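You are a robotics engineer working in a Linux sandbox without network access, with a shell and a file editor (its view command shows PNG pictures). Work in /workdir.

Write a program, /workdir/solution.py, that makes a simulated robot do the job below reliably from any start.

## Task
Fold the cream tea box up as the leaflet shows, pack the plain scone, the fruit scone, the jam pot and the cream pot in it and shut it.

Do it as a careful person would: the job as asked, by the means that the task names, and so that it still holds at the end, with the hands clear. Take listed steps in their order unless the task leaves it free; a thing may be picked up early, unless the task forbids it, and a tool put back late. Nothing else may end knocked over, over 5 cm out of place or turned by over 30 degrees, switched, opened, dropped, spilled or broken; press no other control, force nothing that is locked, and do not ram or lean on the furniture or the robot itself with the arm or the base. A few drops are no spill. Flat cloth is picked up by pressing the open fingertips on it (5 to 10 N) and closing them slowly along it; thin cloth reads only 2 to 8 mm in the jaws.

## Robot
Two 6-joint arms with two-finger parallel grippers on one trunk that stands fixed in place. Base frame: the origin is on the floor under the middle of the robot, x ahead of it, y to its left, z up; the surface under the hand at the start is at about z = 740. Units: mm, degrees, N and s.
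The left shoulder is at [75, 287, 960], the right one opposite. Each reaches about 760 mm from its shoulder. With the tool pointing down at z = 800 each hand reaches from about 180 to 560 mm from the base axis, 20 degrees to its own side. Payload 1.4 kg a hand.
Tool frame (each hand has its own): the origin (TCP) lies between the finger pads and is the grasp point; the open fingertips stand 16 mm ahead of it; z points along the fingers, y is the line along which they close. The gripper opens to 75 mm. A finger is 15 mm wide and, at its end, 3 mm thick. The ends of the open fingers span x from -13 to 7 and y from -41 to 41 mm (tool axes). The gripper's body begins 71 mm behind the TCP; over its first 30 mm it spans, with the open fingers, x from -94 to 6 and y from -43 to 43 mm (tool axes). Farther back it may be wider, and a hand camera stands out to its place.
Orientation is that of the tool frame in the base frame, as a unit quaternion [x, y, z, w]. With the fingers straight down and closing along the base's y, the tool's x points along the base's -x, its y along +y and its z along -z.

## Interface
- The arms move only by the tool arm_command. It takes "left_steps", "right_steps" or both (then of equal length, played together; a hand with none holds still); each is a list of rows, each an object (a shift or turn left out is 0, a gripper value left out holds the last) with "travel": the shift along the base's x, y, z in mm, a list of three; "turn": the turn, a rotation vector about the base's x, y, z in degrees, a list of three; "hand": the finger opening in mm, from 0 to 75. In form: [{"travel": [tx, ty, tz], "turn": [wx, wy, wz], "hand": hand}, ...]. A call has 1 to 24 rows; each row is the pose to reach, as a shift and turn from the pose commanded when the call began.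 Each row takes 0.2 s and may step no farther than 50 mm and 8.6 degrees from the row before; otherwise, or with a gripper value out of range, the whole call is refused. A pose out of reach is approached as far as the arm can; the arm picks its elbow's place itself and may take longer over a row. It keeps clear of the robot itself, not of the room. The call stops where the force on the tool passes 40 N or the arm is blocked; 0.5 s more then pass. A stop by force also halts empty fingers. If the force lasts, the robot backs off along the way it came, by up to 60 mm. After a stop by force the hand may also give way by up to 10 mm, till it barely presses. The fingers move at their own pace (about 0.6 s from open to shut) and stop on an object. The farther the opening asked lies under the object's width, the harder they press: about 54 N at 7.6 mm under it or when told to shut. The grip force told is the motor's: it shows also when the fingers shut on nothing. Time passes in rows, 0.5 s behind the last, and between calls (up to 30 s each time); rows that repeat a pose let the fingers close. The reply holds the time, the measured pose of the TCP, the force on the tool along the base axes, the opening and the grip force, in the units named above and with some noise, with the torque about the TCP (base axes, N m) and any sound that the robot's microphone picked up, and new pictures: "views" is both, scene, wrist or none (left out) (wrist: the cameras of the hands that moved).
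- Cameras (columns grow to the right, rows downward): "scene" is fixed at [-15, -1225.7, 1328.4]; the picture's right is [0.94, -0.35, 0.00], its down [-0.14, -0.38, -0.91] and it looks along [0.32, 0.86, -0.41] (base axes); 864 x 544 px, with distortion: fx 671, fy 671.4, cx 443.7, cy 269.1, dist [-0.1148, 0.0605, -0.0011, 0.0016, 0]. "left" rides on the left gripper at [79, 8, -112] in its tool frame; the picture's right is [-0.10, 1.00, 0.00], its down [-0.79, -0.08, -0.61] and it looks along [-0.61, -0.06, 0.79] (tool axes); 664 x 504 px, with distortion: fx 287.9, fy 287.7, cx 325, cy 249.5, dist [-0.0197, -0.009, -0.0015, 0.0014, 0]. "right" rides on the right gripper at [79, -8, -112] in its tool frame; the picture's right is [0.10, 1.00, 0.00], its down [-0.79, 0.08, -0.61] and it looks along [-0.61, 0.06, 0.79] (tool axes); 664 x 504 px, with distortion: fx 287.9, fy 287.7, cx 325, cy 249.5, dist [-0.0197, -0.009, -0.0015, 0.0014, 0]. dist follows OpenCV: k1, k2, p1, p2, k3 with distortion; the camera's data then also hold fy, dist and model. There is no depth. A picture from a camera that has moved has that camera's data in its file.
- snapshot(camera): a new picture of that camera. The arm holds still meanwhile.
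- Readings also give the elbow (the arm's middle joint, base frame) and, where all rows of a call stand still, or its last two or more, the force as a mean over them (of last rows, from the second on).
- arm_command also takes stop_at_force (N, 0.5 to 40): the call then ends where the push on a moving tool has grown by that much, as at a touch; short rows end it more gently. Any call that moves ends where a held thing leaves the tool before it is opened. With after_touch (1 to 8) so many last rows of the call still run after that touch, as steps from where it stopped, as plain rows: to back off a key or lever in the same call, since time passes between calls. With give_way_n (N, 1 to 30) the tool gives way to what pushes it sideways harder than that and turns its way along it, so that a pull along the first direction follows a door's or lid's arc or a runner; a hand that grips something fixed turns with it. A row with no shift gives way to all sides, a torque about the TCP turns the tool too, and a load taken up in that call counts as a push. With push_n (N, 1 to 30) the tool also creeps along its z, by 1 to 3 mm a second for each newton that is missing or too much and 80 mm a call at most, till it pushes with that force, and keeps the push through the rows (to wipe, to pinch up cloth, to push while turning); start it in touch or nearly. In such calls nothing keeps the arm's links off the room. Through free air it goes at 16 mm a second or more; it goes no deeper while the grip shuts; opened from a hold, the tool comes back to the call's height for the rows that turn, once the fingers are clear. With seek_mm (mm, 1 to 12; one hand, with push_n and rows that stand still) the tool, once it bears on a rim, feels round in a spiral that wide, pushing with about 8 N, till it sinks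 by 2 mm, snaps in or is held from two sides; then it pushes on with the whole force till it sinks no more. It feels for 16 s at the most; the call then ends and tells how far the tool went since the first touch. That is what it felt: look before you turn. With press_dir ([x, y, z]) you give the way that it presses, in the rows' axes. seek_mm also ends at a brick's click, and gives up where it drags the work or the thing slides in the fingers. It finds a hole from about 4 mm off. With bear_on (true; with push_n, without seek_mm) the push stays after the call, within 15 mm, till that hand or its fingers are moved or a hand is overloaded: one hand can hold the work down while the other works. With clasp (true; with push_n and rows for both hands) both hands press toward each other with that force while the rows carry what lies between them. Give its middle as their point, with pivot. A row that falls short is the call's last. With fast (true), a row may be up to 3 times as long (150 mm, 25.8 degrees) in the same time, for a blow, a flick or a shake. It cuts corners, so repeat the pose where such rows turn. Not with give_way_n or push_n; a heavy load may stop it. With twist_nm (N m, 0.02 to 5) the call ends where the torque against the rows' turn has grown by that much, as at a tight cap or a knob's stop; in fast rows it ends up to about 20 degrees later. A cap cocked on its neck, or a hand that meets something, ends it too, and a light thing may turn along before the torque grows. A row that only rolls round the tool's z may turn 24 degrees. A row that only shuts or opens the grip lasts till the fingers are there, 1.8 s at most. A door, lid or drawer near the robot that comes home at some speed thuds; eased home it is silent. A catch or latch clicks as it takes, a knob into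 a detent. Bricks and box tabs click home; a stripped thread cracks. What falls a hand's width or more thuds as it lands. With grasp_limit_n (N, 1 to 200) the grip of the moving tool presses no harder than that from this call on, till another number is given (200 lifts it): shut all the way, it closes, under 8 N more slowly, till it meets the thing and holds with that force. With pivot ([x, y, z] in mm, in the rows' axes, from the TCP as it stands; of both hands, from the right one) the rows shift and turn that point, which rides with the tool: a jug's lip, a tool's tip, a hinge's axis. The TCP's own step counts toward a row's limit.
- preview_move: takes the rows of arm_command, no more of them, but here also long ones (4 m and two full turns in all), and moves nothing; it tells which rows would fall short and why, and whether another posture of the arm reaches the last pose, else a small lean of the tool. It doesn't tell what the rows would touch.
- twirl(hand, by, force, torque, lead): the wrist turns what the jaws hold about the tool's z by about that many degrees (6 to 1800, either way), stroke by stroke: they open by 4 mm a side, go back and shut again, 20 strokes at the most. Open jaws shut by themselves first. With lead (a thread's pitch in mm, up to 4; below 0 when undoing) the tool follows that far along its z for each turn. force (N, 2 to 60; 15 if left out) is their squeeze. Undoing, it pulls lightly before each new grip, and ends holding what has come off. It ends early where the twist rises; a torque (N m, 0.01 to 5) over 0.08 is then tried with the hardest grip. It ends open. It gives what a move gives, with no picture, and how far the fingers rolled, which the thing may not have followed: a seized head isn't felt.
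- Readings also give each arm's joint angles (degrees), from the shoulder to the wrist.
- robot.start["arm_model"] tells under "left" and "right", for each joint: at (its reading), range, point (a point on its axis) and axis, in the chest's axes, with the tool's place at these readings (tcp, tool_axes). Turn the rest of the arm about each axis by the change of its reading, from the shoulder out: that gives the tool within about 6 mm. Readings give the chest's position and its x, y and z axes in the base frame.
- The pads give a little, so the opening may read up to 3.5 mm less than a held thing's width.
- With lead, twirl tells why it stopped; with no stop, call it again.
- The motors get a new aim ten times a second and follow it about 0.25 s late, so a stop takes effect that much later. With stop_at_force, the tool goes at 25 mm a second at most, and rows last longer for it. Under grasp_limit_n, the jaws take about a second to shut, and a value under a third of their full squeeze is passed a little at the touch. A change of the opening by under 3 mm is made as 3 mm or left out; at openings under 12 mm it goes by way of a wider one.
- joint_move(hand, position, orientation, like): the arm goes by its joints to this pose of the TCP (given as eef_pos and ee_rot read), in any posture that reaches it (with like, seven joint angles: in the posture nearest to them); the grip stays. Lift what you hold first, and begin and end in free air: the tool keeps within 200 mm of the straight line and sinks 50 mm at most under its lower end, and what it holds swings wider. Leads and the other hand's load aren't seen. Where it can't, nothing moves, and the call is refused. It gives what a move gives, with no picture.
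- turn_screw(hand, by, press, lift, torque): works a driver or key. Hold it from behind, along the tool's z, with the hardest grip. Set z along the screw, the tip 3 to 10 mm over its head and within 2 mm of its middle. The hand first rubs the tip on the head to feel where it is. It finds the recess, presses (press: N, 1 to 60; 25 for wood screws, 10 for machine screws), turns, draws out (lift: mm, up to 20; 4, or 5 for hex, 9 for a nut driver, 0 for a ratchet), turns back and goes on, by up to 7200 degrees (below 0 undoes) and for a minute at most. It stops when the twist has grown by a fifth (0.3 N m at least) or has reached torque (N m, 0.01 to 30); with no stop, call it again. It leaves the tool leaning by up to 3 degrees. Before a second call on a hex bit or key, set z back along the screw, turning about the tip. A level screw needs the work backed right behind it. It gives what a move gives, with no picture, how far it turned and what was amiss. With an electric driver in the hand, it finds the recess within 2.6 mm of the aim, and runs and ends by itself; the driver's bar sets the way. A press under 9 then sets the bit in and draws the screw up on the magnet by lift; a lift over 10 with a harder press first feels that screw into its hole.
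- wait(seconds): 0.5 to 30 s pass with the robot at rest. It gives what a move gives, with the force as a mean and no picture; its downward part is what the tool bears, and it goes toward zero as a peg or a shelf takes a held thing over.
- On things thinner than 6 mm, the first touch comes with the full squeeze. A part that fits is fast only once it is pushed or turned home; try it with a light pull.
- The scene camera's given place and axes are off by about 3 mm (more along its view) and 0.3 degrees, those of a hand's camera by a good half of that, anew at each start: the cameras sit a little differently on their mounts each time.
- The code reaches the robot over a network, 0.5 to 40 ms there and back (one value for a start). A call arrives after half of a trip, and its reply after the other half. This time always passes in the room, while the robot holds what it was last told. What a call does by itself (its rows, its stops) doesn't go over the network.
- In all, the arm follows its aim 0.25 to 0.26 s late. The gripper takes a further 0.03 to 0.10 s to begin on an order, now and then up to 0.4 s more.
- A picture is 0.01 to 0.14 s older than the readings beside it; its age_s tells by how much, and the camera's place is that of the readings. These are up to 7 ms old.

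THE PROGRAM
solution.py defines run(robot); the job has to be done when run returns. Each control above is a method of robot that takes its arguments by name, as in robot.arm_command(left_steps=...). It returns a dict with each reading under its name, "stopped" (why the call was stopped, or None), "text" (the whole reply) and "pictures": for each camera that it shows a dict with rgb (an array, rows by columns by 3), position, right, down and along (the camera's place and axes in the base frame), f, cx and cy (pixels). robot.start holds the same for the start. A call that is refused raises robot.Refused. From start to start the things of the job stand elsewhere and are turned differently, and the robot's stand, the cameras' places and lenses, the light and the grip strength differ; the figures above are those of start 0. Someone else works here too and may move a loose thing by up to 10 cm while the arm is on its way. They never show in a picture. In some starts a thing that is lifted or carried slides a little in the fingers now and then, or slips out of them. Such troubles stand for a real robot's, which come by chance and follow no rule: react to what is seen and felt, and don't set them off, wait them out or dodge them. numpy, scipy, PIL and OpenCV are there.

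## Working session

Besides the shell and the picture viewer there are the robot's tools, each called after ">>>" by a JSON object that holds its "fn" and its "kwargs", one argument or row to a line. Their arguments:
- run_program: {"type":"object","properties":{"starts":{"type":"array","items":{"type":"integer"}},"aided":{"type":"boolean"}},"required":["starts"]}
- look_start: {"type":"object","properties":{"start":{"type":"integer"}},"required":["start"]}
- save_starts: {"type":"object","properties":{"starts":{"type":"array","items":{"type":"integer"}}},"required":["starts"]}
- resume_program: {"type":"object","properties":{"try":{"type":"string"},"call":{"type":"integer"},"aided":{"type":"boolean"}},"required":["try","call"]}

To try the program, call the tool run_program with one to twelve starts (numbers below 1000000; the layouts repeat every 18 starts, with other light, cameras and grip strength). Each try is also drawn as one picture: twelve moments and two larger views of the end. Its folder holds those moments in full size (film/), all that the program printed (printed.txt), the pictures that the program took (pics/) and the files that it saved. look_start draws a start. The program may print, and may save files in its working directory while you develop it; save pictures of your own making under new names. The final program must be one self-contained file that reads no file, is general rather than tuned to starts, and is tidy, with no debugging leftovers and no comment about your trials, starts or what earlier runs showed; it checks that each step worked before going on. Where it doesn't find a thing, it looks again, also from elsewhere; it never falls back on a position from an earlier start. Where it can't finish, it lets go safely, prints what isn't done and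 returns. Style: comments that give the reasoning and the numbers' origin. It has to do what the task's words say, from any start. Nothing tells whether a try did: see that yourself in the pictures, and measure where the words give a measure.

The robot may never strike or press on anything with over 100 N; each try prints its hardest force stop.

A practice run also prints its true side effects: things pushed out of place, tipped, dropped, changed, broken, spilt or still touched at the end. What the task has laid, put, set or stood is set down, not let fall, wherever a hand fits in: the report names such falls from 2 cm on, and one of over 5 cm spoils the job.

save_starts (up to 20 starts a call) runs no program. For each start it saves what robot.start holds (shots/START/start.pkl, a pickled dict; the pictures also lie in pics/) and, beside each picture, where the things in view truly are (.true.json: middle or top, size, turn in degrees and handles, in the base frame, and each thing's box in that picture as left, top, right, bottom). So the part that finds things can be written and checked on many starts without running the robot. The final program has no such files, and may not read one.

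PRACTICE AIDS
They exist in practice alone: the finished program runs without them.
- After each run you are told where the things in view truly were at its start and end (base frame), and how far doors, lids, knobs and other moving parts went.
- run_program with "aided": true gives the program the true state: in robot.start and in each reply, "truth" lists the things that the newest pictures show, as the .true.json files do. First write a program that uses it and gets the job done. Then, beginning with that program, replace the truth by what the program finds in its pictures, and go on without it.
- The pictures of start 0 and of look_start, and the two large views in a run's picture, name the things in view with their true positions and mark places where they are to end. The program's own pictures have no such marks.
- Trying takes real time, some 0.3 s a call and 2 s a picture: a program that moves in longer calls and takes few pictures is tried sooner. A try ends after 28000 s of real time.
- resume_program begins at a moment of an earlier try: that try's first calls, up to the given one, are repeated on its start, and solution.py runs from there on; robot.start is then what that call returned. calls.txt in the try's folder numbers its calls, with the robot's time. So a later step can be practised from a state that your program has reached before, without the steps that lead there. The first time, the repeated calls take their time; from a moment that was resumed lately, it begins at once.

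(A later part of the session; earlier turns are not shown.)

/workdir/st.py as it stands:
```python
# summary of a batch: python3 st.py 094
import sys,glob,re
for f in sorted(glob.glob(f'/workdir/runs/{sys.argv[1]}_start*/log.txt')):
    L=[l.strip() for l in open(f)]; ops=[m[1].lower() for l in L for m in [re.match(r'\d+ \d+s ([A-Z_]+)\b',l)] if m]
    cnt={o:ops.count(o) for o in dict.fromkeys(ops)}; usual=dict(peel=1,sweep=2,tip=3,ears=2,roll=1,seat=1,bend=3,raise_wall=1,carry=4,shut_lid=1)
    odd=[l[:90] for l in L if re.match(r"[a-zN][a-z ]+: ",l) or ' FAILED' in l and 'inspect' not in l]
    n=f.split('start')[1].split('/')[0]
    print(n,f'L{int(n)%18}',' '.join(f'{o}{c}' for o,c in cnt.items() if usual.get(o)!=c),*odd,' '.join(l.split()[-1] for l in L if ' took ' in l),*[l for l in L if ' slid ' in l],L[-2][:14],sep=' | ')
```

>>> {"fn": "run_program", "kwargs": {
  "starts": [261,262,263,264,265,266,267,268,269],
  "aided": true
}}

```text
start 261: the program ran to its end; ended at 840 s after 480 calls; force stops 0; side effects: none; picture: runs/136_start261/film.png
truly, at the start (base frame, mm): cream tea box middle [409.0, 116.0, 741.0], turned 175.0 degrees; plain scone middle [465.0, 470.0, 760.0], turned 155.0 degrees; cream tea box inside top [409.0, 114.0, 743.0], turned 175.0 degrees; fruit scone middle [546.0, 432.0, 760.0], turned -165.0 degrees; jam pot middle [369.0, -310.0, 760.0], turned -121.0 degrees; cream pot middle [446.0, -356.0, 759.0], turned -121.0 degrees; cream tea box right front ear middle [314.0, 237.0, 741.0], turned to -0.0 degrees (shut 90.0, open 0.0); cream tea box right lid wing middle [294.0, -94.0, 741.0], turned to 0.0 degrees (shut 90.0, open 0.0); cream tea box right back ear middle [294.0, 15.0, 741.0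], turned to 0.0 degrees (shut 90.0, open 0.0); cream tea box front wall middle [419.0, 226.0, 741.0], turned to -0.0 degrees (shut 90.0, open 0.0); cream tea box right side middle [304.0, 125.0, 741.0], turned to 0.0 degrees (shut 90.0, open 0.0); cream tea box wall top middle [421.0, 251.0, 741.0], turned to 0.0 degrees (shut 90.0, open 0.0); cream tea box inner wall middle [423.0, 275.0, 741.0], turned to 0.0 degrees (shut 90.0, open 0.0); cream tea box lid middle [390.0, -100.0, 741.0], turned to 0.0 degrees (shut 90.0, open 0.0); cream tea box back wall middle [399.0, 5.0, 741.0], turned to -0.0 degrees (shut 90.0, open 0.0); cream tea box lid flap middle [381.0, -201.0, 741.0], turned to 0.0 degrees (shut 90.0, open 0.0)
truly, at the end (base frame, mm): cream tea box middle [386.0, 42.0, 741.0], turned 175.0 degrees; cream tea box inside top [386.0, 40.0, 743.0], turned 175.0 degrees; cream tea box lid middle [386.0, 35.0, 781.0], turned to 95.0 degrees (shut 90.0, open 0.0); cream tea box right lid wing middle [307.0, 44.0, 765.0], turned to 90.1 degrees (shut 90.0, open 0.0); cream tea box right side middle [303.0, 49.0, 763.0], turned to 89.6 degrees (shut 90.0, open 0.0); cream tea box wall top middle [394.0, 128.0, 785.0], turned to 87.9 degrees (shut 90.0, open 0.0); cream tea box right front ear middle [337.0, 132.0, 763.0], turned to 89.5 degrees (shut 90.0, open 0.0); cream tea box inner wall middle [394.0, 124.0, 764.0], turned to 91.1 degrees (shut 90.0, open 0.0); cream tea box lid flap middle [393.0, 119.0, 761.0], turned to 84.5 degrees (shut 90.0, open 0.0); cream tea box front wall middle [394.0, 131.0, 763.0], turned to 89.3 degrees (shut 90.0, open 0.0); cream tea box right back ear middle [320.0, -39.0, 763.0], turned to 89.4 degrees (shut 90.0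, open 0.0); cream tea box back wall middle [379.0, -48.0, 763.0], turned to 87.2 degrees (shut 90.0, open 0.0); cream tea box left lid wing middle [465.0, 30.0, 765.0], turned to 90.0 degrees (shut 90.0, open 0.0); cream tea box left side middle [470.0, 35.0, 763.0], turned to 89.6 degrees (shut 90.0, open 0.0); preserves tray middle [407.0, -333.0, 745.0], turned -121.0 degrees; box leaflet middle [721.0, 72.0, 873.0], turned -96.0 degrees
truly, parts that move: cream tea box right front ear turns from 90 (shut) to 0 (open) degrees: -0 at the start, -27.9 to 140.2 on the way, 89.5 at the end; cream tea box right lid wing turns from 90 (shut) to 0 (open) degrees: 0 at the start, 0 to 151.8 on the way, 90.1 at the end; cream tea box right back ear turns from 90 (shut) to 0 (open) degrees: 0 at the start, -27.9 to 149.9 on the way, 89.4 at the end; cream tea box front wall turns from 90 (shut) to 0 (open) degrees: -0 at the start, -0.1 to 90.3 on the way, 89.3 at the end; cream tea box right side turns from 90 (shut) to 0 (open) degrees: 0 at the start, 0 to 146.5 on the way, 89.6 at the end; cream tea box wall top turns from 90 (shut) to 0 (open) degrees: 0 at the start, 0 to 97.4 on the way, 87.9 at the end; cream tea box inner wall turns from 90 (shut) to 0 (open) degrees: 0 at the start, 0 to 111 on the way, 91.1 at the end; cream tea box lid turns from 90 (shut) to 0 (open) degrees: 0 at the start, -1.5 to 95.1 on the way, 95 at the end
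done

start 262: the program ran to its end; ended at 840 s after 476 calls; force stops 0; side effects: none; picture: runs/136_start262/film.png
truly, at the start (base frame, mm): cream tea box middle [447.0, 31.0, 741.0], turned 159.0 degrees; plain scone middle [517.0, 343.0, 760.0], turned 10.0 degrees; cream tea box inside top [446.0, 30.0, 743.0], turned 159.0 degrees; fruit scone middle [428.0, 327.0, 760.0], turned 50.0 degrees; jam pot middle [393.0, -477.0, 760.0], turned -13.0 degrees; cream pot middle [413.0, -389.0, 759.0], turned -13.0 degrees; cream tea box right lid wing middle [277.0, -138.0, 741.0], turned to 0.0 degrees (shut 90.0, open 0.0); cream tea box right side middle [348.0, 70.0, 741.0], turned to 0.0 degrees (shut 90.0, open 0.0); cream tea box lid middle [368.0, -170.0, 741.0], turned to 0.0 degrees (shut 90.0, open 0.0); cream tea box right back ear middle [308.0, -33.0, 741.0], turned to 0.0 degrees (shut 90.0, open 0.0); cream tea box back wall middle [406.0, -72.0, 741.0], turned to -0.0 degrees (shut 90.0, open 0.0); cream tea box right front ear middle [390.0, 175.0, 741.0], turned to -0.0 degrees (shut 90.0, open 0.0); cream tea box lid flap middle [331.0, -264.0, 741.0], turned to 0.0 degrees (shut 90.0, open 0.0); cream tea box left lid wing middle [456.0, -208.0, 741.0], turned to 0.0 degrees (shut 90.0, open 0.0); cream tea box front wall middle [487.0, 134.0, 741.0], turned to -0.0 degrees (shut 90.0, open 0.0); cream tea box wall top middle [496.0, 157.0, 741.0], turned to 0.0 degrees (shut 90.0, open 0.0)
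truly, at the end (base frame, mm): cream tea box inside top [388.0, 51.0, 743.0], turned 174.0 degrees; cream tea box lid middle [388.0, 46.0, 781.0], turned to 95.0 degrees (shut 90.0, open 0.0); cream tea box right lid wing middle [309.0, 56.0, 765.0], turned to 90.1 degrees (shut 90.0, open 0.0); cream tea box right side middle [305.0, 62.0, 763.0], turned to 89.6 degrees (shut 90.0, open 0.0); cream tea box wall top middle [397.0, 139.0, 785.0], turned to 88.7 degrees (shut 90.0, open 0.0); cream tea box inner wall middle [397.0, 135.0, 763.0], turned to 90.4 degrees (shut 90.0, open 0.0); cream tea box lid flap middle [397.0, 130.0, 761.0], turned to 84.5 degrees (shut 90.0, open 0.0); cream tea box front wall middle [398.0, 142.0, 763.0], turned to 89.3 degrees (shut 90.0, open 0.0); cream tea box right back ear middle [320.0, -26.0, 763.0], turned to 89.4 degrees (shut 90.0, open 0.0); cream tea box back wall middle [379.0, -37.0, 763.0], turned to 87.2 degrees (shut 90.0, open 0.0); cream tea box left lid wing middle [467.0, 40.0, 765.0], turned to 90.2 degrees (shut 90.0, open 0.0); cream tea box left side middle [472.0, 45.0, 763.0], turned to 89.6 degrees (shut 90.0, open 0.0); preserves tray middle [403.0, -433.0, 745.0], turned -13.0 degrees; scone tray middle [472.0, 335.0, 745.0], turned 100.0 degrees; box leaflet middle [700.0, 15.0, 873.0], turned -91.0 degrees
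truly, parts that move: cream tea box right lid wing turns from 90 (shut) to 0 (open) degrees: 0 at the start, 0 to 151.5 on the way, 90.1 at the end; cream tea box right side turns from 90 (shut) to 0 (open) degrees: 0 at the start, 0 to 145.3 on the way, 89.6 at the end; cream tea box lid turns from 90 (shut) to 0 (open) degrees: 0 at the start, -1.2 to 95 on the way, 95 at the end; cream tea box right back ear turns from 90 (shut) to 0 (open) degrees: 0 at the start, -25.8 to 149.7 on the way, 89.4 at the end; cream tea box back wall turns from 90 (shut) to 0 (open) degrees: -0 at the start, -0.3 to 90.8 on the way, 87.2 at the end; cream tea box right front ear turns from 90 (shut) to 0 (open) degrees: -0 at the start, -25.9 to 140.5 on the way, 89.5 at the end; cream tea box lid flap turns from 90 (shut) to 0 (open) degrees: 0 at the start, -2.4 to 123.4 on the way, 84.5 at the end; cream tea box left lid wing turns from 90 (shut) to 0 (open) degrees: 0 at the start, 0 to 151.7 on the way, 90.2 at the end
done

start 263: the program ran to its end; ended at 889 s after 525 calls; force stops 0; side effects: none; picture: runs/136_start263/film.png
truly, at the start (base frame, mm): cream tea box middle [479.0, 52.0, 741.0], turned 150.0 degrees; plain scone middle [481.0, 409.0, 760.0], turned -23.0 degrees; cream tea box inside top [478.0, 51.0, 743.0], turned 150.0 degrees; fruit scone middle [398.0, 444.0, 760.0], turned 17.0 degrees; jam pot middle [559.0, -417.0, 760.0], turned -17.0 degrees; cream pot middle [585.0, -331.0, 759.0], turned -17.0 degrees; cream tea box right side middle [388.0, 105.0, 741.0], turned to 0.0 degrees (shut 90.0, open 0.0); cream tea box right back ear middle [333.0, 10.0, 741.0], turned to 0.0 degrees (shut 90.0, open 0.0); cream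 tea box right front ear middle [445.0, 203.0, 741.0], turned to -0.0 degrees (shut 90.0, open 0.0); preserves tray middle [572.0, -374.0, 745.0], turned -17.0 degrees; cream tea box back wall middle [423.0, -44.0, 741.0], turned to -0.0 degrees (shut 90.0, open 0.0); cream tea box lid flap middle [319.0, -222.0, 741.0], turned to 0.0 degrees (shut 90.0, open 0.0); cream tea box right lid wing middle [286.0, -88.0, 741.0], turned to 0.0 degrees (shut 90.0, open 0.0); cream tea box front wall middle [535.0, 148.0, 741.0], turned to -0.0 degrees (shut 90.0, open 0.0); cream tea box wall top middle [548.0, 169.0, 741.0], turned to 0.0 degrees (shut 90.0, open 0.0); cream tea box inner wall middle [560.0, 190.0, 741.0], turned to 0.0 degrees (shut 90.0, open 0.0)
truly, at the end (base frame, mm): cream tea box inside top [388.0, 45.0, 743.0], turned 176.0 degrees; cream tea box lid middle [387.0, 40.0, 781.0], turned to 95.0 degrees (shut 90.0, open 0.0); cream tea box right lid wing middle [308.0, 48.0, 765.0], turned to 89.7 degrees (shut 90.0, open 0.0); cream tea box right side middle [304.0, 53.0, 763.0], turned to 89.6 degrees (shut 90.0, open 0.0); cream tea box wall top middle [394.0, 133.0, 785.0], turned to 88.2 degrees (shut 90.0, open 0.0); cream tea box inner wall middle [393.0, 129.0, 764.0], turned to 90.8 degrees (shut 90.0, open 0.0); cream tea box lid flap middle [393.0, 125.0, 761.0], turned to 84.5 degrees (shut 90.0, open 0.0); cream tea box front wall middle [394.0, 136.0, 763.0], turned to 89.3 degrees (shut 90.0, open 0.0); cream tea box right back ear middle [322.0, -35.0, 763.0], turned to 89.3 degrees (shut 90.0, open 0.0); cream tea box back wall middle [381.0, -43.0, 763.0], turned to 87.2 degrees (shut 90.0, open 0.0); cream tea box left lid wing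 middle [467.0, 37.0, 765.0], turned to 89.8 degrees (shut 90.0, open 0.0); cream tea box left side middle [472.0, 41.0, 763.0], turned to 89.6 degrees (shut 90.0, open 0.0); preserves tray middle [572.0, -374.0, 745.0], turned -17.0 degrees; scone tray middle [440.0, 426.0, 745.0], turned 67.0 degrees; box leaflet middle [768.0, 114.0, 873.0], turned -80.0 degrees
truly, parts that move: cream tea box right side turns from 90 (shut) to 0 (open) degrees: 0 at the start, -2.6 to 145.4 on the way, 89.6 at the end; cream tea box right back ear turns from 90 (shut) to 0 (open) degrees: 0 at the start, -26.2 to 149.7 on the way, 89.3 at the end; cream tea box right front ear turns from 90 (shut) to 0 (open) degrees: -0 at the start, -26.2 to 138 on the way, 89.5 at the end; cream tea box back wall turns from 90 (shut) to 0 (open) degrees: -0 at the start, -0.2 to 90.7 on the way, 87.2 at the end; cream tea box lid flap turns from 90 (shut) to 0 (open) degrees: 0 at the start, -2.7 to 123.6 on the way, 84.5 at the end; cream tea box right lid wing turns from 90 (shut) to 0 (open) degrees: 0 at the start, 0 to 151.2 on the way, 89.7 at the end; cream tea box front wall turns from 90 (shut) to 0 (open) degrees: -0 at the start, -0.1 to 90 on the way, 89.3 at the end; cream tea box wall top turns from 90 (shut) to 0 (open) degrees: 0 at the start, 0 to 97.4 on the way, 88.2 at the end
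done

start 264: the program ran to its end; ended at 894 s after 533 calls; force stops 0; side effects: none; picture: runs/136_start264/film.png
truly, at the start (base frame, mm): cream tea box middle [419.0, -43.0, 741.0], turned -178.0 degrees; plain scone middle [363.0, 320.0, 760.0], turned 107.0 degrees; cream tea box inside top [419.0, -44.0, 743.0], turned -178.0 degrees; fruit scone middle [390.0, 234.0, 760.0], turned 147.0 degrees; jam pot middle [436.0, -469.0, 760.0], turned -161.0 degrees; cream pot middle [466.0, -554.0, 759.0], turned -161.0 degrees; cream tea box right front ear middle [310.0, 67.0, 741.0], turned to -0.0 degrees (shut 90.0, open 0.0); cream tea box front wall middle [416.0, 68.0, 741.0], turned to -0.0 degrees (shut 90.0, open 0.0); cream tea box wall top middle [415.0, 93.0, 741.0], turned to 0.0 degrees (shut 90.0, open 0.0); cream tea box inner wall middle [414.0, 117.0, 741.0], turned to 0.0 degrees (shut 90.0, open 0.0); cream tea box right side middle [314.0, -46.0, 741.0], turned to 0.0 degrees (shut 90.0, open 0.0); cream tea box right back ear middle [318.0, -156.0, 741.0], turned to 0.0 degrees (shut 90.0, open 0.0); cream tea box right lid wing middle [331.0, -265.0, 741.0], turned to 0.0 degrees (shut 90.0, open 0.0); cream tea box back wall middle [423.0, -153.0, 741.0], turned to -0.0 degrees (shut 90.0, open 0.0); cream tea box lid middle [427.0, -259.0, 741.0], turned to 0.0 degrees (shut 90.0, open 0.0); cream tea box left front ear middle [521.0, 74.0, 741.0], turned to -0.0 degrees (shut 90.0, open 0.0)
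truly, at the end (base frame, mm): cream tea box middle [381.0, 43.0, 741.0], turned 174.0 degrees; cream tea box inside top [381.0, 41.0, 743.0], turned 174.0 degrees; cream tea box lid middle [380.0, 36.0, 781.0], turned to 94.9 degrees (shut 90.0, open 0.0); cream tea box right lid wing middle [301.0, 46.0, 765.0], turned to 90.3 degrees (shut 90.0, open 0.0); cream tea box right side middle [297.0, 52.0, 763.0], turned to 89.6 degrees (shut 90.0, open 0.0); cream tea box wall top middle [390.0, 128.0, 785.0], turned to 89.2 degrees (shut 90.0, open 0.0); cream tea box inner wall middle [389.0, 125.0, 763.0], turned to 89.9 degrees (shut 90.0, open 0.0); cream tea box lid flap middle [389.0, 120.0, 761.0], turned to 84.7 degrees (shut 90.0, open 0.0); cream tea box front wall middle [390.0, 132.0, 763.0], turned to 89.3 degrees (shut 90.0, open 0.0); cream tea box right back ear middle [312.0, -36.0, 763.0], turned to 89.3 degrees (shut 90.0, open 0.0); cream tea box back wall middle [371.0, -47.0, 763.0], turned to 87.3 degrees (shut 90.0, open 0.0); cream tea box left lid wing middle [459.0, 30.0, 765.0], turned to 90.7 degrees (shut 90.0, open 0.0); cream tea box left side middle [464.0, 34.0, 763.0], turned to 89.6 degrees (shut 90.0, open 0.0); scone tray middle [377.0, 277.0, 745.0], turned -163.0 degrees; box leaflet middle [664.0, -117.0, 873.0], turned -86.0 degrees; preserves tray middle [451.0, -512.0, 745.0], turned -161.0 degrees
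truly, parts that move: cream tea box right front ear turns from 90 (shut) to 0 (open) degrees: -0 at the start, -35.8 to 142.2 on the way, 89.5 at the end; cream tea box front wall turns from 90 (shut) to 0 (open) degrees: -0 at the start, -0.1 to 90 on the way, 89.3 at the end; cream tea box wall top turns from 90 (shut) to 0 (open) degrees: 0 at the start, -0.2 to 97.5 on the way, 89.2 at the end; cream tea box inner wall turns from 90 (shut) to 0 (open) degrees: 0 at the start, 0 to 109.5 on the way, 89.9 at the end; cream tea box right side turns from 90 (shut) to 0 (open) degrees: 0 at the start, -0.1 to 148.3 on the way, 89.6 at the end; cream tea box right back ear turns from 90 (shut) to 0 (open) degrees: 0 at the start, -35.7 to 149 on the way, 89.3 at the end; cream tea box right lid wing turns from 90 (shut) to 0 (open) degrees: 0 at the start, 0 to 151.6 on the way, 90.3 at the end; cream tea box back wall turns from 90 (shut) to 0 (open) degrees: -0 at the start, -1.6 to 91 on the way, 87.3 at the end
done

start 265: the program ran to its end; ended at 840 s after 476 calls; force stops 0; side effects: none; picture: runs/136_start265/film.png
truly, at the start (base frame, mm): cream tea box middle [374.0, 17.0, 741.0], turned 174.0 degrees; plain scone middle [545.0, 281.0, 760.0], turned -9.0 degrees; cream tea box inside top [374.0, 15.0, 743.0], turned 174.0 degrees; fruit scone middle [456.0, 295.0, 760.0], turned 31.0 degrees; jam pot middle [455.0, -515.0, 760.0], turned 11.0 degrees; cream pot middle [438.0, -426.0, 759.0], turned 11.0 degrees; cream tea box lid middle [350.0, -198.0, 741.0], turned to 0.0 degrees (shut 90.0, open 0.0); cream tea box right lid wing middle [254.0, -190.0, 741.0], turned to 0.0 degrees (shut 90.0, open 0.0); cream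 tea box lid flap middle [339.0, -298.0, 741.0], turned to 0.0 degrees (shut 90.0, open 0.0); cream tea box left lid wing middle [445.0, -211.0, 741.0], turned to 0.0 degrees (shut 90.0, open 0.0); cream tea box back wall middle [362.0, -93.0, 741.0], turned to -0.0 degrees (shut 90.0, open 0.0); cream tea box right back ear middle [257.0, -81.0, 741.0], turned to 0.0 degrees (shut 90.0, open 0.0); cream tea box left back ear middle [467.0, -104.0, 741.0], turned to 0.0 degrees (shut 90.0, open 0.0); cream tea box right side middle [269.0, 29.0, 741.0], turned to 0.0 degrees (shut 90.0, open 0.0); cream tea box left side middle [479.0, 6.0, 741.0], turned to 0.0 degrees (shut 90.0, open 0.0); preserves tray middle [447.0, -471.0, 745.0], turned 11.0 degrees
truly, at the end (base frame, mm): cream tea box inside top [382.0, 50.0, 743.0], turned 174.0 degrees; cream tea box lid middle [381.0, 44.0, 781.0], turned to 95.0 degrees (shut 90.0, open 0.0); cream tea box right lid wing middle [302.0, 54.0, 765.0], turned to 89.9 degrees (shut 90.0, open 0.0); cream tea box right side middle [298.0, 60.0, 763.0], turned to 89.6 degrees (shut 90.0, open 0.0); cream tea box wall top middle [390.0, 137.0, 785.0], turned to 89.4 degrees (shut 90.0, open 0.0); cream tea box inner wall middle [390.0, 133.0, 763.0], turned to 89.7 degrees (shut 90.0, open 0.0); cream tea box lid flap middle [390.0, 129.0, 761.0], turned to 84.5 degrees (shut 90.0, open 0.0); cream tea box front wall middle [391.0, 140.0, 763.0], turned to 89.3 degrees (shut 90.0, open 0.0); cream tea box right back ear middle [314.0, -28.0, 763.0], turned to 89.3 degrees (shut 90.0, open 0.0); cream tea box back wall middle [373.0, -38.0, 763.0], turned to 87.2 degrees (shut 90.0, open 0.0); cream tea box left lid wing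 middle [460.0, 39.0, 765.0], turned to 90.4 degrees (shut 90.0, open 0.0); cream tea box left side middle [466.0, 43.0, 763.0], turned to 89.6 degrees (shut 90.0, open 0.0); scone tray middle [501.0, 288.0, 745.0], turned 81.0 degrees; preserves tray middle [447.0, -471.0, 745.0], turned 11.0 degrees; box leaflet middle [690.0, -36.0, 873.0], turned -89.0 degrees
truly, parts that move: cream tea box lid turns from 90 (shut) to 0 (open) degrees: 0 at the start, -1.1 to 95 on the way, 95 at the end; cream tea box right lid wing turns from 90 (shut) to 0 (open) degrees: 0 at the start, 0 to 151.4 on the way, 89.9 at the end; cream tea box lid flap turns from 90 (shut) to 0 (open) degrees: 0 at the start, -2.9 to 124.6 on the way, 84.5 at the end; cream tea box left lid wing turns from 90 (shut) to 0 (open) degrees: 0 at the start, 0 to 152.1 on the way, 90.4 at the end; cream tea box back wall turns from 90 (shut) to 0 (open) degrees: -0 at the start, -0.2 to 90.9 on the way, 87.2 at the end; cream tea box right back ear turns from 90 (shut) to 0 (open) degrees: 0 at the start, -33.6 to 149.3 on the way, 89.3 at the end; cream tea box left back ear turns from 90 (shut) to 0 (open) degrees: 0 at the start, -28 to 158.7 on the way, 89.4 at the end; cream tea box right side turns from 90 (shut) to 0 (open) degrees: 0 at the start, -0.1 to 147.9 on the way, 89.6 at the end
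done

start 266: the program ran to its end; ended at 921 s after 511 calls; force stops 0; side effects: none; picture: runs/136_start266/film.png
truly, at the start (base frame, mm): cream tea box middle [387.0, 86.0, 741.0], turned 155.0 degrees; plain scone middle [335.0, 439.0, 760.0], turned -108.0 degrees; cream tea box inside top [386.0, 84.0, 743.0], turned 155.0 degrees; fruit scone middle [363.0, 524.0, 760.0], turned -68.0 degrees; jam pot middle [491.0, -341.0, 760.0], turned 63.0 degrees; cream pot middle [411.0, -299.0, 759.0], turned 63.0 degrees; cream tea box right front ear middle [339.0, 232.0, 741.0], turned to -0.0 degrees (shut 90.0, open 0.0); cream tea box right side middle [291.0, 130.0, 741.0], turned to 0.0 degrees (shut 90.0, open 0.0); cream tea box front wall middle [434.0, 186.0, 741.0], turned to -0.0 degrees (shut 90.0, open 0.0); cream tea box wall top middle [444.0, 209.0, 741.0], turned to 0.0 degrees (shut 90.0, open 0.0); cream tea box inner wall middle [454.0, 231.0, 741.0], turned to 0.0 degrees (shut 90.0, open 0.0); cream tea box lid middle [296.0, -111.0, 741.0], turned to 0.0 degrees (shut 90.0, open 0.0); cream tea box right lid wing middle [207.0, -73.0, 741.0], turned to 0.0 degrees (shut 90.0, open 0.0); cream tea box back wall middle [340.0, -15.0, 741.0], turned to -0.0 degrees (shut 90.0, open 0.0); cream tea box right back ear middle [245.0, 30.0, 741.0], turned to 0.0 degrees (shut 90.0, open 0.0); cream tea box lid flap middle [253.0, -202.0, 741.0], turned to 0.0 degrees (shut 90.0, open 0.0)
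truly, at the end (base frame, mm): cream tea box inside top [386.0, 57.0, 743.0], turned 176.0 degrees; cream tea box wall top middle [392.0, 145.0, 785.0], turned to 88.7 degrees (shut 90.0, open 0.0); cream tea box right side middle [302.0, 65.0, 763.0], turned to 89.7 degrees (shut 90.0, open 0.0); cream tea box right lid wing middle [307.0, 59.0, 765.0], turned to 90.0 degrees (shut 90.0, open 0.0); cream tea box lid middle [386.0, 52.0, 781.0], turned to 95.0 degrees (shut 90.0, open 0.0); cream tea box inner wall middle [392.0, 141.0, 763.0], turned to 90.4 degrees (shut 90.0, open 0.0); cream tea box front wall middle [392.0, 148.0, 763.0], turned to 89.3 degrees (shut 90.0, open 0.0); cream tea box lid flap middle [391.0, 136.0, 761.0], turned to 84.5 degrees (shut 90.0, open 0.0); cream tea box right back ear middle [321.0, -23.0, 763.0], turned to 89.3 degrees (shut 90.0, open 0.0); cream tea box back wall middle [380.0, -31.0, 763.0], turned to 87.2 degrees (shut 90.0, open 0.0); cream tea box left side middle [470.0, 53.0, 763.0], turned to 89.6 degrees (shut 90.0, open 0.0); preserves tray middle [456.0, -320.0, 745.0], turned 60.0 degrees; box leaflet middle [668.0, 120.0, 873.0], turned -99.0 degrees; scone tray middle [349.0, 481.0, 745.0], turned -18.0 degrees
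truly, parts that move: cream tea box right front ear turns from 90 (shut) to 0 (open) degrees: -0 at the start, -29.8 to 144.7 on the way, 89.5 at the end; cream tea box right side turns from 90 (shut) to 0 (open) degrees: 0 at the start, 0 to 147 on the way, 89.7 at the end; cream tea box front wall turns from 90 (shut) to 0 (open) degrees: -0 at the start, -0.1 to 90 on the way, 89.3 at the end; cream tea box wall top turns from 90 (shut) to 0 (open) degrees: 0 at the start, -0.7 to 97.6 on the way, 88.7 at the end; cream tea box inner wall turns from 90 (shut) to 0 (open) degrees: 0 at the start, 0 to 110.2 on the way, 90.4 at the end; cream tea box lid turns from 90 (shut) to 0 (open) degrees: 0 at the start, -1.4 to 95.1 on the way, 95 at the end; cream tea box right lid wing turns from 90 (shut) to 0 (open) degrees: 0 at the start, 0 to 151.6 on the way, 90 at the end; cream tea box back wall turns from 90 (shut) to 0 (open) degrees: -0 at the start, -0.1 to 90.7 on the way, 87.2 at the end
done

start 267: the program ran to its end; ended at 846 s after 474 calls; force stops 0; side effects: none; picture: runs/136_start267/film.png
truly, at the start (base frame, mm): cream tea box middle [349.0, 75.0, 741.0], turned -160.0 degrees; plain scone middle [282.0, 422.0, 760.0], turned 167.0 degrees; cream tea box inside top [350.0, 74.0, 743.0], turned -160.0 degrees; fruit scone middle [370.0, 402.0, 760.0], turned -153.0 degrees; jam pot middle [317.0, -351.0, 760.0], turned -123.0 degrees; cream pot middle [392.0, -400.0, 759.0], turned -123.0 degrees; cream tea box wall top middle [304.0, 203.0, 741.0], turned to 0.0 degrees (shut 90.0, open 0.0); cream tea box inner wall middle [296.0, 226.0, 741.0], turned to 0.0 degrees (shut 90.0, open 0.0); cream tea box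 front wall middle [312.0, 180.0, 741.0], turned to -0.0 degrees (shut 90.0, open 0.0); cream tea box left front ear middle [411.0, 217.0, 741.0], turned to -0.0 degrees (shut 90.0, open 0.0); preserves tray middle [354.0, -376.0, 745.0], turned -123.0 degrees; cream tea box right front ear middle [212.0, 146.0, 741.0], turned to -0.0 degrees (shut 90.0, open 0.0); cream tea box left side middle [449.0, 111.0, 741.0], turned to 0.0 degrees (shut 90.0, open 0.0); scone tray middle [326.0, 412.0, 745.0], turned -103.0 degrees; cream tea box right side middle [250.0, 40.0, 741.0], turned to 0.0 degrees (shut 90.0, open 0.0); cream tea box back wall middle [387.0, -29.0, 741.0], turned to -0.0 degrees (shut 90.0, open 0.0)
truly, at the end (base frame, mm): cream tea box inside top [388.0, 47.0, 743.0], turned 175.0 degrees; cream tea box right side middle [305.0, 57.0, 763.0], turned to 89.8 degrees (shut 90.0, open 0.0); cream tea box wall top middle [396.0, 135.0, 785.0], turned to 89.4 degrees (shut 90.0, open 0.0); cream tea box right lid wing middle [309.0, 52.0, 765.0], turned to 89.9 degrees (shut 90.0, open 0.0); cream tea box lid middle [388.0, 42.0, 781.0], turned to 95.0 degrees (shut 90.0, open 0.0); cream tea box right back ear middle [321.0, -31.0, 763.0], turned to 89.3 degrees (shut 90.0, open 0.0); cream tea box inner wall middle [396.0, 131.0, 763.0], turned to 89.6 degrees (shut 90.0, open 0.0); cream tea box front wall middle [397.0, 138.0, 763.0], turned to 89.3 degrees (shut 90.0, open 0.0); cream tea box lid flap middle [395.0, 126.0, 761.0], turned to 84.6 degrees (shut 90.0, open 0.0); cream tea box back wall middle [380.0, -41.0, 763.0], turned to 87.2 degrees (shut 90.0, open 0.0); cream tea box left side middle [472.0, 41.0, 763.0], turned to 89.6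 degrees (shut 90.0, open 0.0); preserves tray middle [354.0, -376.0, 745.0], turned -123.0 degrees; scone tray middle [326.0, 412.0, 745.0], turned -103.0 degrees; box leaflet middle [674.0, 31.0, 873.0], turned -89.0 degrees
truly, parts that move: cream tea box wall top turns from 90 (shut) to 0 (open) degrees: 0 at the start, 0 to 97.5 on the way, 89.4 at the end; cream tea box inner wall turns from 90 (shut) to 0 (open) degrees: 0 at the start, 0 to 111 on the way, 89.6 at the end; cream tea box front wall turns from 90 (shut) to 0 (open) degrees: -0 at the start, -0.1 to 90 on the way, 89.3 at the end; cream tea box left front ear turns from 90 (shut) to 0 (open) degrees: -0 at the start, -31.2 to 144.8 on the way, 89.5 at the end; cream tea box right front ear turns from 90 (shut) to 0 (open) degrees: -0 at the start, -32.8 to 144.7 on the way, 89.5 at the end; cream tea box left side turns from 90 (shut) to 0 (open) degrees: 0 at the start, 0 to 147.3 on the way, 89.6 at the end; cream tea box right side turns from 90 (shut) to 0 (open) degrees: 0 at the start, 0 to 147.6 on the way, 89.8 at the end; cream tea box back wall turns from 90 (shut) to 0 (open) degrees: -0 at the start, -0.1 to 90.8 on the way, 87.2 at the end
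done

start 268: the program ran to its end; ended at 886 s after 498 calls; force stops 0; side effects: none; picture: runs/136_start268/film.png
truly, at the start (base frame, mm): cream tea box middle [460.0, 31.0, 741.0], turned -175.0 degrees; plain scone middle [413.0, 387.0, 760.0], turned 106.0 degrees; cream tea box inside top [460.0, 30.0, 743.0], turned -175.0 degrees; fruit scone middle [438.0, 301.0, 760.0], turned 146.0 degrees; jam pot middle [548.0, -452.0, 760.0], turned 62.0 degrees; cream pot middle [469.0, -410.0, 759.0], turned 62.0 degrees; cream tea box right lid wing middle [385.0, -196.0, 741.0], turned to 0.0 degrees (shut 90.0, open 0.0); cream tea box right back ear middle [365.0, -88.0, 741.0], turned to 0.0 degrees (shut 90.0, open 0.0); cream tea box lid middle [480.0, -184.0, 741.0], turned to 0.0 degrees (shut 90.0, open 0.0); cream tea box back wall middle [470.0, -79.0, 741.0], turned to -0.0 degrees (shut 90.0, open 0.0); cream tea box lid flap middle [489.0, -285.0, 741.0], turned to 0.0 degrees (shut 90.0, open 0.0); scone tray middle [425.0, 344.0, 745.0], turned -164.0 degrees; cream tea box right side middle [355.0, 22.0, 741.0], turned to 0.0 degrees (shut 90.0, open 0.0); cream tea box left lid wing middle [576.0, -178.0, 741.0], turned to 0.0 degrees (shut 90.0, open 0.0); cream tea box left back ear middle [575.0, -69.0, 741.0], turned to 0.0 degrees (shut 90.0, open 0.0); preserves tray middle [508.0, -431.0, 745.0], turned 62.0 degrees
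truly, at the end (base frame, mm): cream tea box inside top [387.0, 42.0, 743.0], turned 175.0 degrees; cream tea box wall top middle [395.0, 130.0, 785.0], turned to 88.8 degrees (shut 90.0, open 0.0); cream tea box right side middle [304.0, 52.0, 763.0], turned to 89.8 degrees (shut 90.0, open 0.0); cream tea box right lid wing middle [308.0, 46.0, 765.0], turned to 89.7 degrees (shut 90.0, open 0.0); cream tea box lid middle [387.0, 37.0, 781.0], turned to 95.0 degrees (shut 90.0, open 0.0); cream tea box inner wall middle [395.0, 126.0, 763.0], turned to 90.3 degrees (shut 90.0, open 0.0); cream tea box front wall middle [396.0, 133.0, 763.0], turned to 89.3 degrees (shut 90.0, open 0.0); cream tea box lid flap middle [395.0, 121.0, 761.0], turned to 84.5 degrees (shut 90.0, open 0.0); cream tea box right back ear middle [320.0, -36.0, 763.0], turned to 89.3 degrees (shut 90.0, open 0.0); cream tea box back wall middle [379.0, -46.0, 763.0], turned to 87.2 degrees (shut 90.0, open 0.0); cream tea box left side middle [471.0, 36.0, 763.0], turned to 89.6 degrees (shut 90.0, open 0.0); scone tray middle [425.0, 344.0, 745.0], turned -164.0 degrees; preserves tray middle [508.0, -431.0, 745.0], turned 62.0 degrees
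truly, parts that move: cream tea box right lid wing turns from 90 (shut) to 0 (open) degrees: 0 at the start, 0 to 150.9 on the way, 89.7 at the end; cream tea box right back ear turns from 90 (shut) to 0 (open) degrees: 0 at the start, -29.3 to 147.7 on the way, 89.3 at the end; cream tea box lid turns from 90 (shut) to 0 (open) degrees: 0 at the start, -3.1 to 95 on the way, 95 at the end; cream tea box back wall turns from 90 (shut) to 0 (open) degrees: -0 at the start, -0.2 to 90.8 on the way, 87.2 at the end; cream tea box lid flap turns from 90 (shut) to 0 (open) degrees: 0 at the start, -3.1 to 124.5 on the way, 84.5 at the end; cream tea box right side turns from 90 (shut) to 0 (open) degrees: 0 at the start, -1 to 146.9 on the way, 89.8 at the end; cream tea box left lid wing turns from 90 (shut) to 0 (open) degrees: 0 at the start, 0 to 151.6 on the way, 90.3 at the end; cream tea box left back ear turns from 90 (shut) to 0 (open) degrees: 0 at the start, -27.9 to 159.1 on the way, 89.4 at the end
done

start 269: the program ran to its end; ended at 869 s after 482 calls; force stops 0; side effects: none; picture: runs/136_start269/film.png
truly, at the start (base frame, mm): cream tea box middle [371.0, 101.0, 741.0], turned -174.0 degrees; plain scone middle [483.0, 448.0, 760.0], turned 44.0 degrees; cream tea box inside top [371.0, 99.0, 743.0], turned -174.0 degrees; fruit scone middle [419.0, 386.0, 760.0], turned 84.0 degrees; jam pot middle [398.0, -328.0, 760.0], turned 144.0 degrees; cream pot middle [344.0, -401.0, 759.0], turned 144.0 degrees; cream tea box right lid wing middle [296.0, -127.0, 741.0], turned to 0.0 degrees (shut 90.0, open 0.0); cream tea box lid middle [392.0, -115.0, 741.0], turned to 0.0 degrees (shut 90.0, open 0.0); cream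 tea box right back ear middle [276.0, -19.0, 741.0], turned to 0.0 degrees (shut 90.0, open 0.0); cream tea box back wall middle [381.0, -10.0, 741.0], turned to -0.0 degrees (shut 90.0, open 0.0); cream tea box right front ear middle [255.0, 203.0, 741.0], turned to -0.0 degrees (shut 90.0, open 0.0); cream tea box right side middle [266.0, 90.0, 741.0], turned to 0.0 degrees (shut 90.0, open 0.0); cream tea box front wall middle [360.0, 211.0, 741.0], turned to -0.0 degrees (shut 90.0, open 0.0); cream tea box wall top middle [358.0, 236.0, 741.0], turned to 0.0 degrees (shut 90.0, open 0.0); cream tea box lid flap middle [401.0, -215.0, 741.0], turned to 0.0 degrees (shut 90.0, open 0.0); cream tea box inner wall middle [355.0, 260.0, 741.0], turned to 0.0 degrees (shut 90.0, open 0.0)
truly, at the end (base frame, mm): cream tea box middle [386.0, 40.0, 741.0], turned 175.0 degrees; cream tea box inside top [386.0, 39.0, 743.0], turned 175.0 degrees; cream tea box wall top middle [394.0, 126.0, 785.0], turned to 89.4 degrees (shut 90.0, open 0.0); cream tea box right side middle [302.0, 48.0, 763.0], turned to 89.6 degrees (shut 90.0, open 0.0); cream tea box right lid wing middle [307.0, 43.0, 765.0], turned to 90.0 degrees (shut 90.0, open 0.0); cream tea box lid middle [386.0, 33.0, 781.0], turned to 95.0 degrees (shut 90.0, open 0.0); cream tea box right back ear middle [319.0, -40.0, 763.0], turned to 89.3 degrees (shut 90.0, open 0.0); cream tea box inner wall middle [394.0, 122.0, 763.0], turned to 89.7 degrees (shut 90.0, open 0.0); cream tea box front wall middle [394.0, 129.0, 763.0], turned to 89.3 degrees (shut 90.0, open 0.0); cream tea box lid flap middle [393.0, 118.0, 761.0], turned to 84.5 degrees (shut 90.0, open 0.0); cream tea box back wall middle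 [378.0, -49.0, 763.0], turned to 87.2 degrees (shut 90.0, open 0.0); cream tea box left side middle [470.0, 33.0, 763.0], turned to 89.6 degrees (shut 90.0, open 0.0); preserves tray middle [371.0, -364.0, 745.0], turned 144.0 degrees; box leaflet middle [642.0, 36.0, 873.0], turned -92.0 degrees; scone tray middle [451.0, 417.0, 745.0], turned 134.0 degrees
truly, parts that move: cream tea box right lid wing turns from 90 (shut) to 0 (open) degrees: 0 at the start, 0 to 151.5 on the way, 90 at the end; cream tea box lid turns from 90 (shut) to 0 (open) degrees: 0 at the start, -1.4 to 95 on the way, 95 at the end; cream tea box right back ear turns from 90 (shut) to 0 (open) degrees: 0 at the start, -29.8 to 146.4 on the way, 89.3 at the end; cream tea box back wall turns from 90 (shut) to 0 (open) degrees: -0 at the start, -0 to 90.8 on the way, 87.2 at the end; cream tea box right front ear turns from 90 (shut) to 0 (open) degrees: -0 at the start, -29.8 to 142.7 on the way, 89.5 at the end; cream tea box right side turns from 90 (shut) to 0 (open) degrees: 0 at the start, 0 to 147 on the way, 89.6 at the end; cream tea box front wall turns from 90 (shut) to 0 (open) degrees: -0 at the start, -0.1 to 90.1 on the way, 89.3 at the end; cream tea box wall top turns from 90 (shut) to 0 (open) degrees: 0 at the start, 0 to 97.5 on the way, 89.4 at the end
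done
```

```bash
cd /workdir; python3 st.py 136 | cut -c1-600
```

```text
261 | L9 | slide1 nudge1 haul2 | 44.5 45.6 38.1 46.9 | The box is fol
262 | L10 | slide2 nudge1 haul1 | 44.0 43.2 38.8 46.8 | The box is fol
263 | L11 | slide2 haul3 nudge1 | 44.5 43.3 38.9 46.8 | The box is fol
264 | L12 | slide6 nudge1 haul2 | 44.4 44.4 38.9 47.0 | The box is fol
265 | L13 | slide2 nudge1 haul1 | 44.5 44.5 38.6 46.8 | The box is fol
266 | L14 | slide1 nudge1 seat2 haul2 | 44.5 43.1 38.9 46.8 | The box is fol
267 | L15 | slide1 nudge1 haul1 | 44.5 43.5 38.4 47.0 | The box is fol
268 | L16 | slide1 haul3 nudge1 | 44.4 44.2 38.9 46.8 | The box is fol
269 | L17 | slide1 nudge1 haul2 | 44.3 44.5 38.4 46.6 | The box is fol
```

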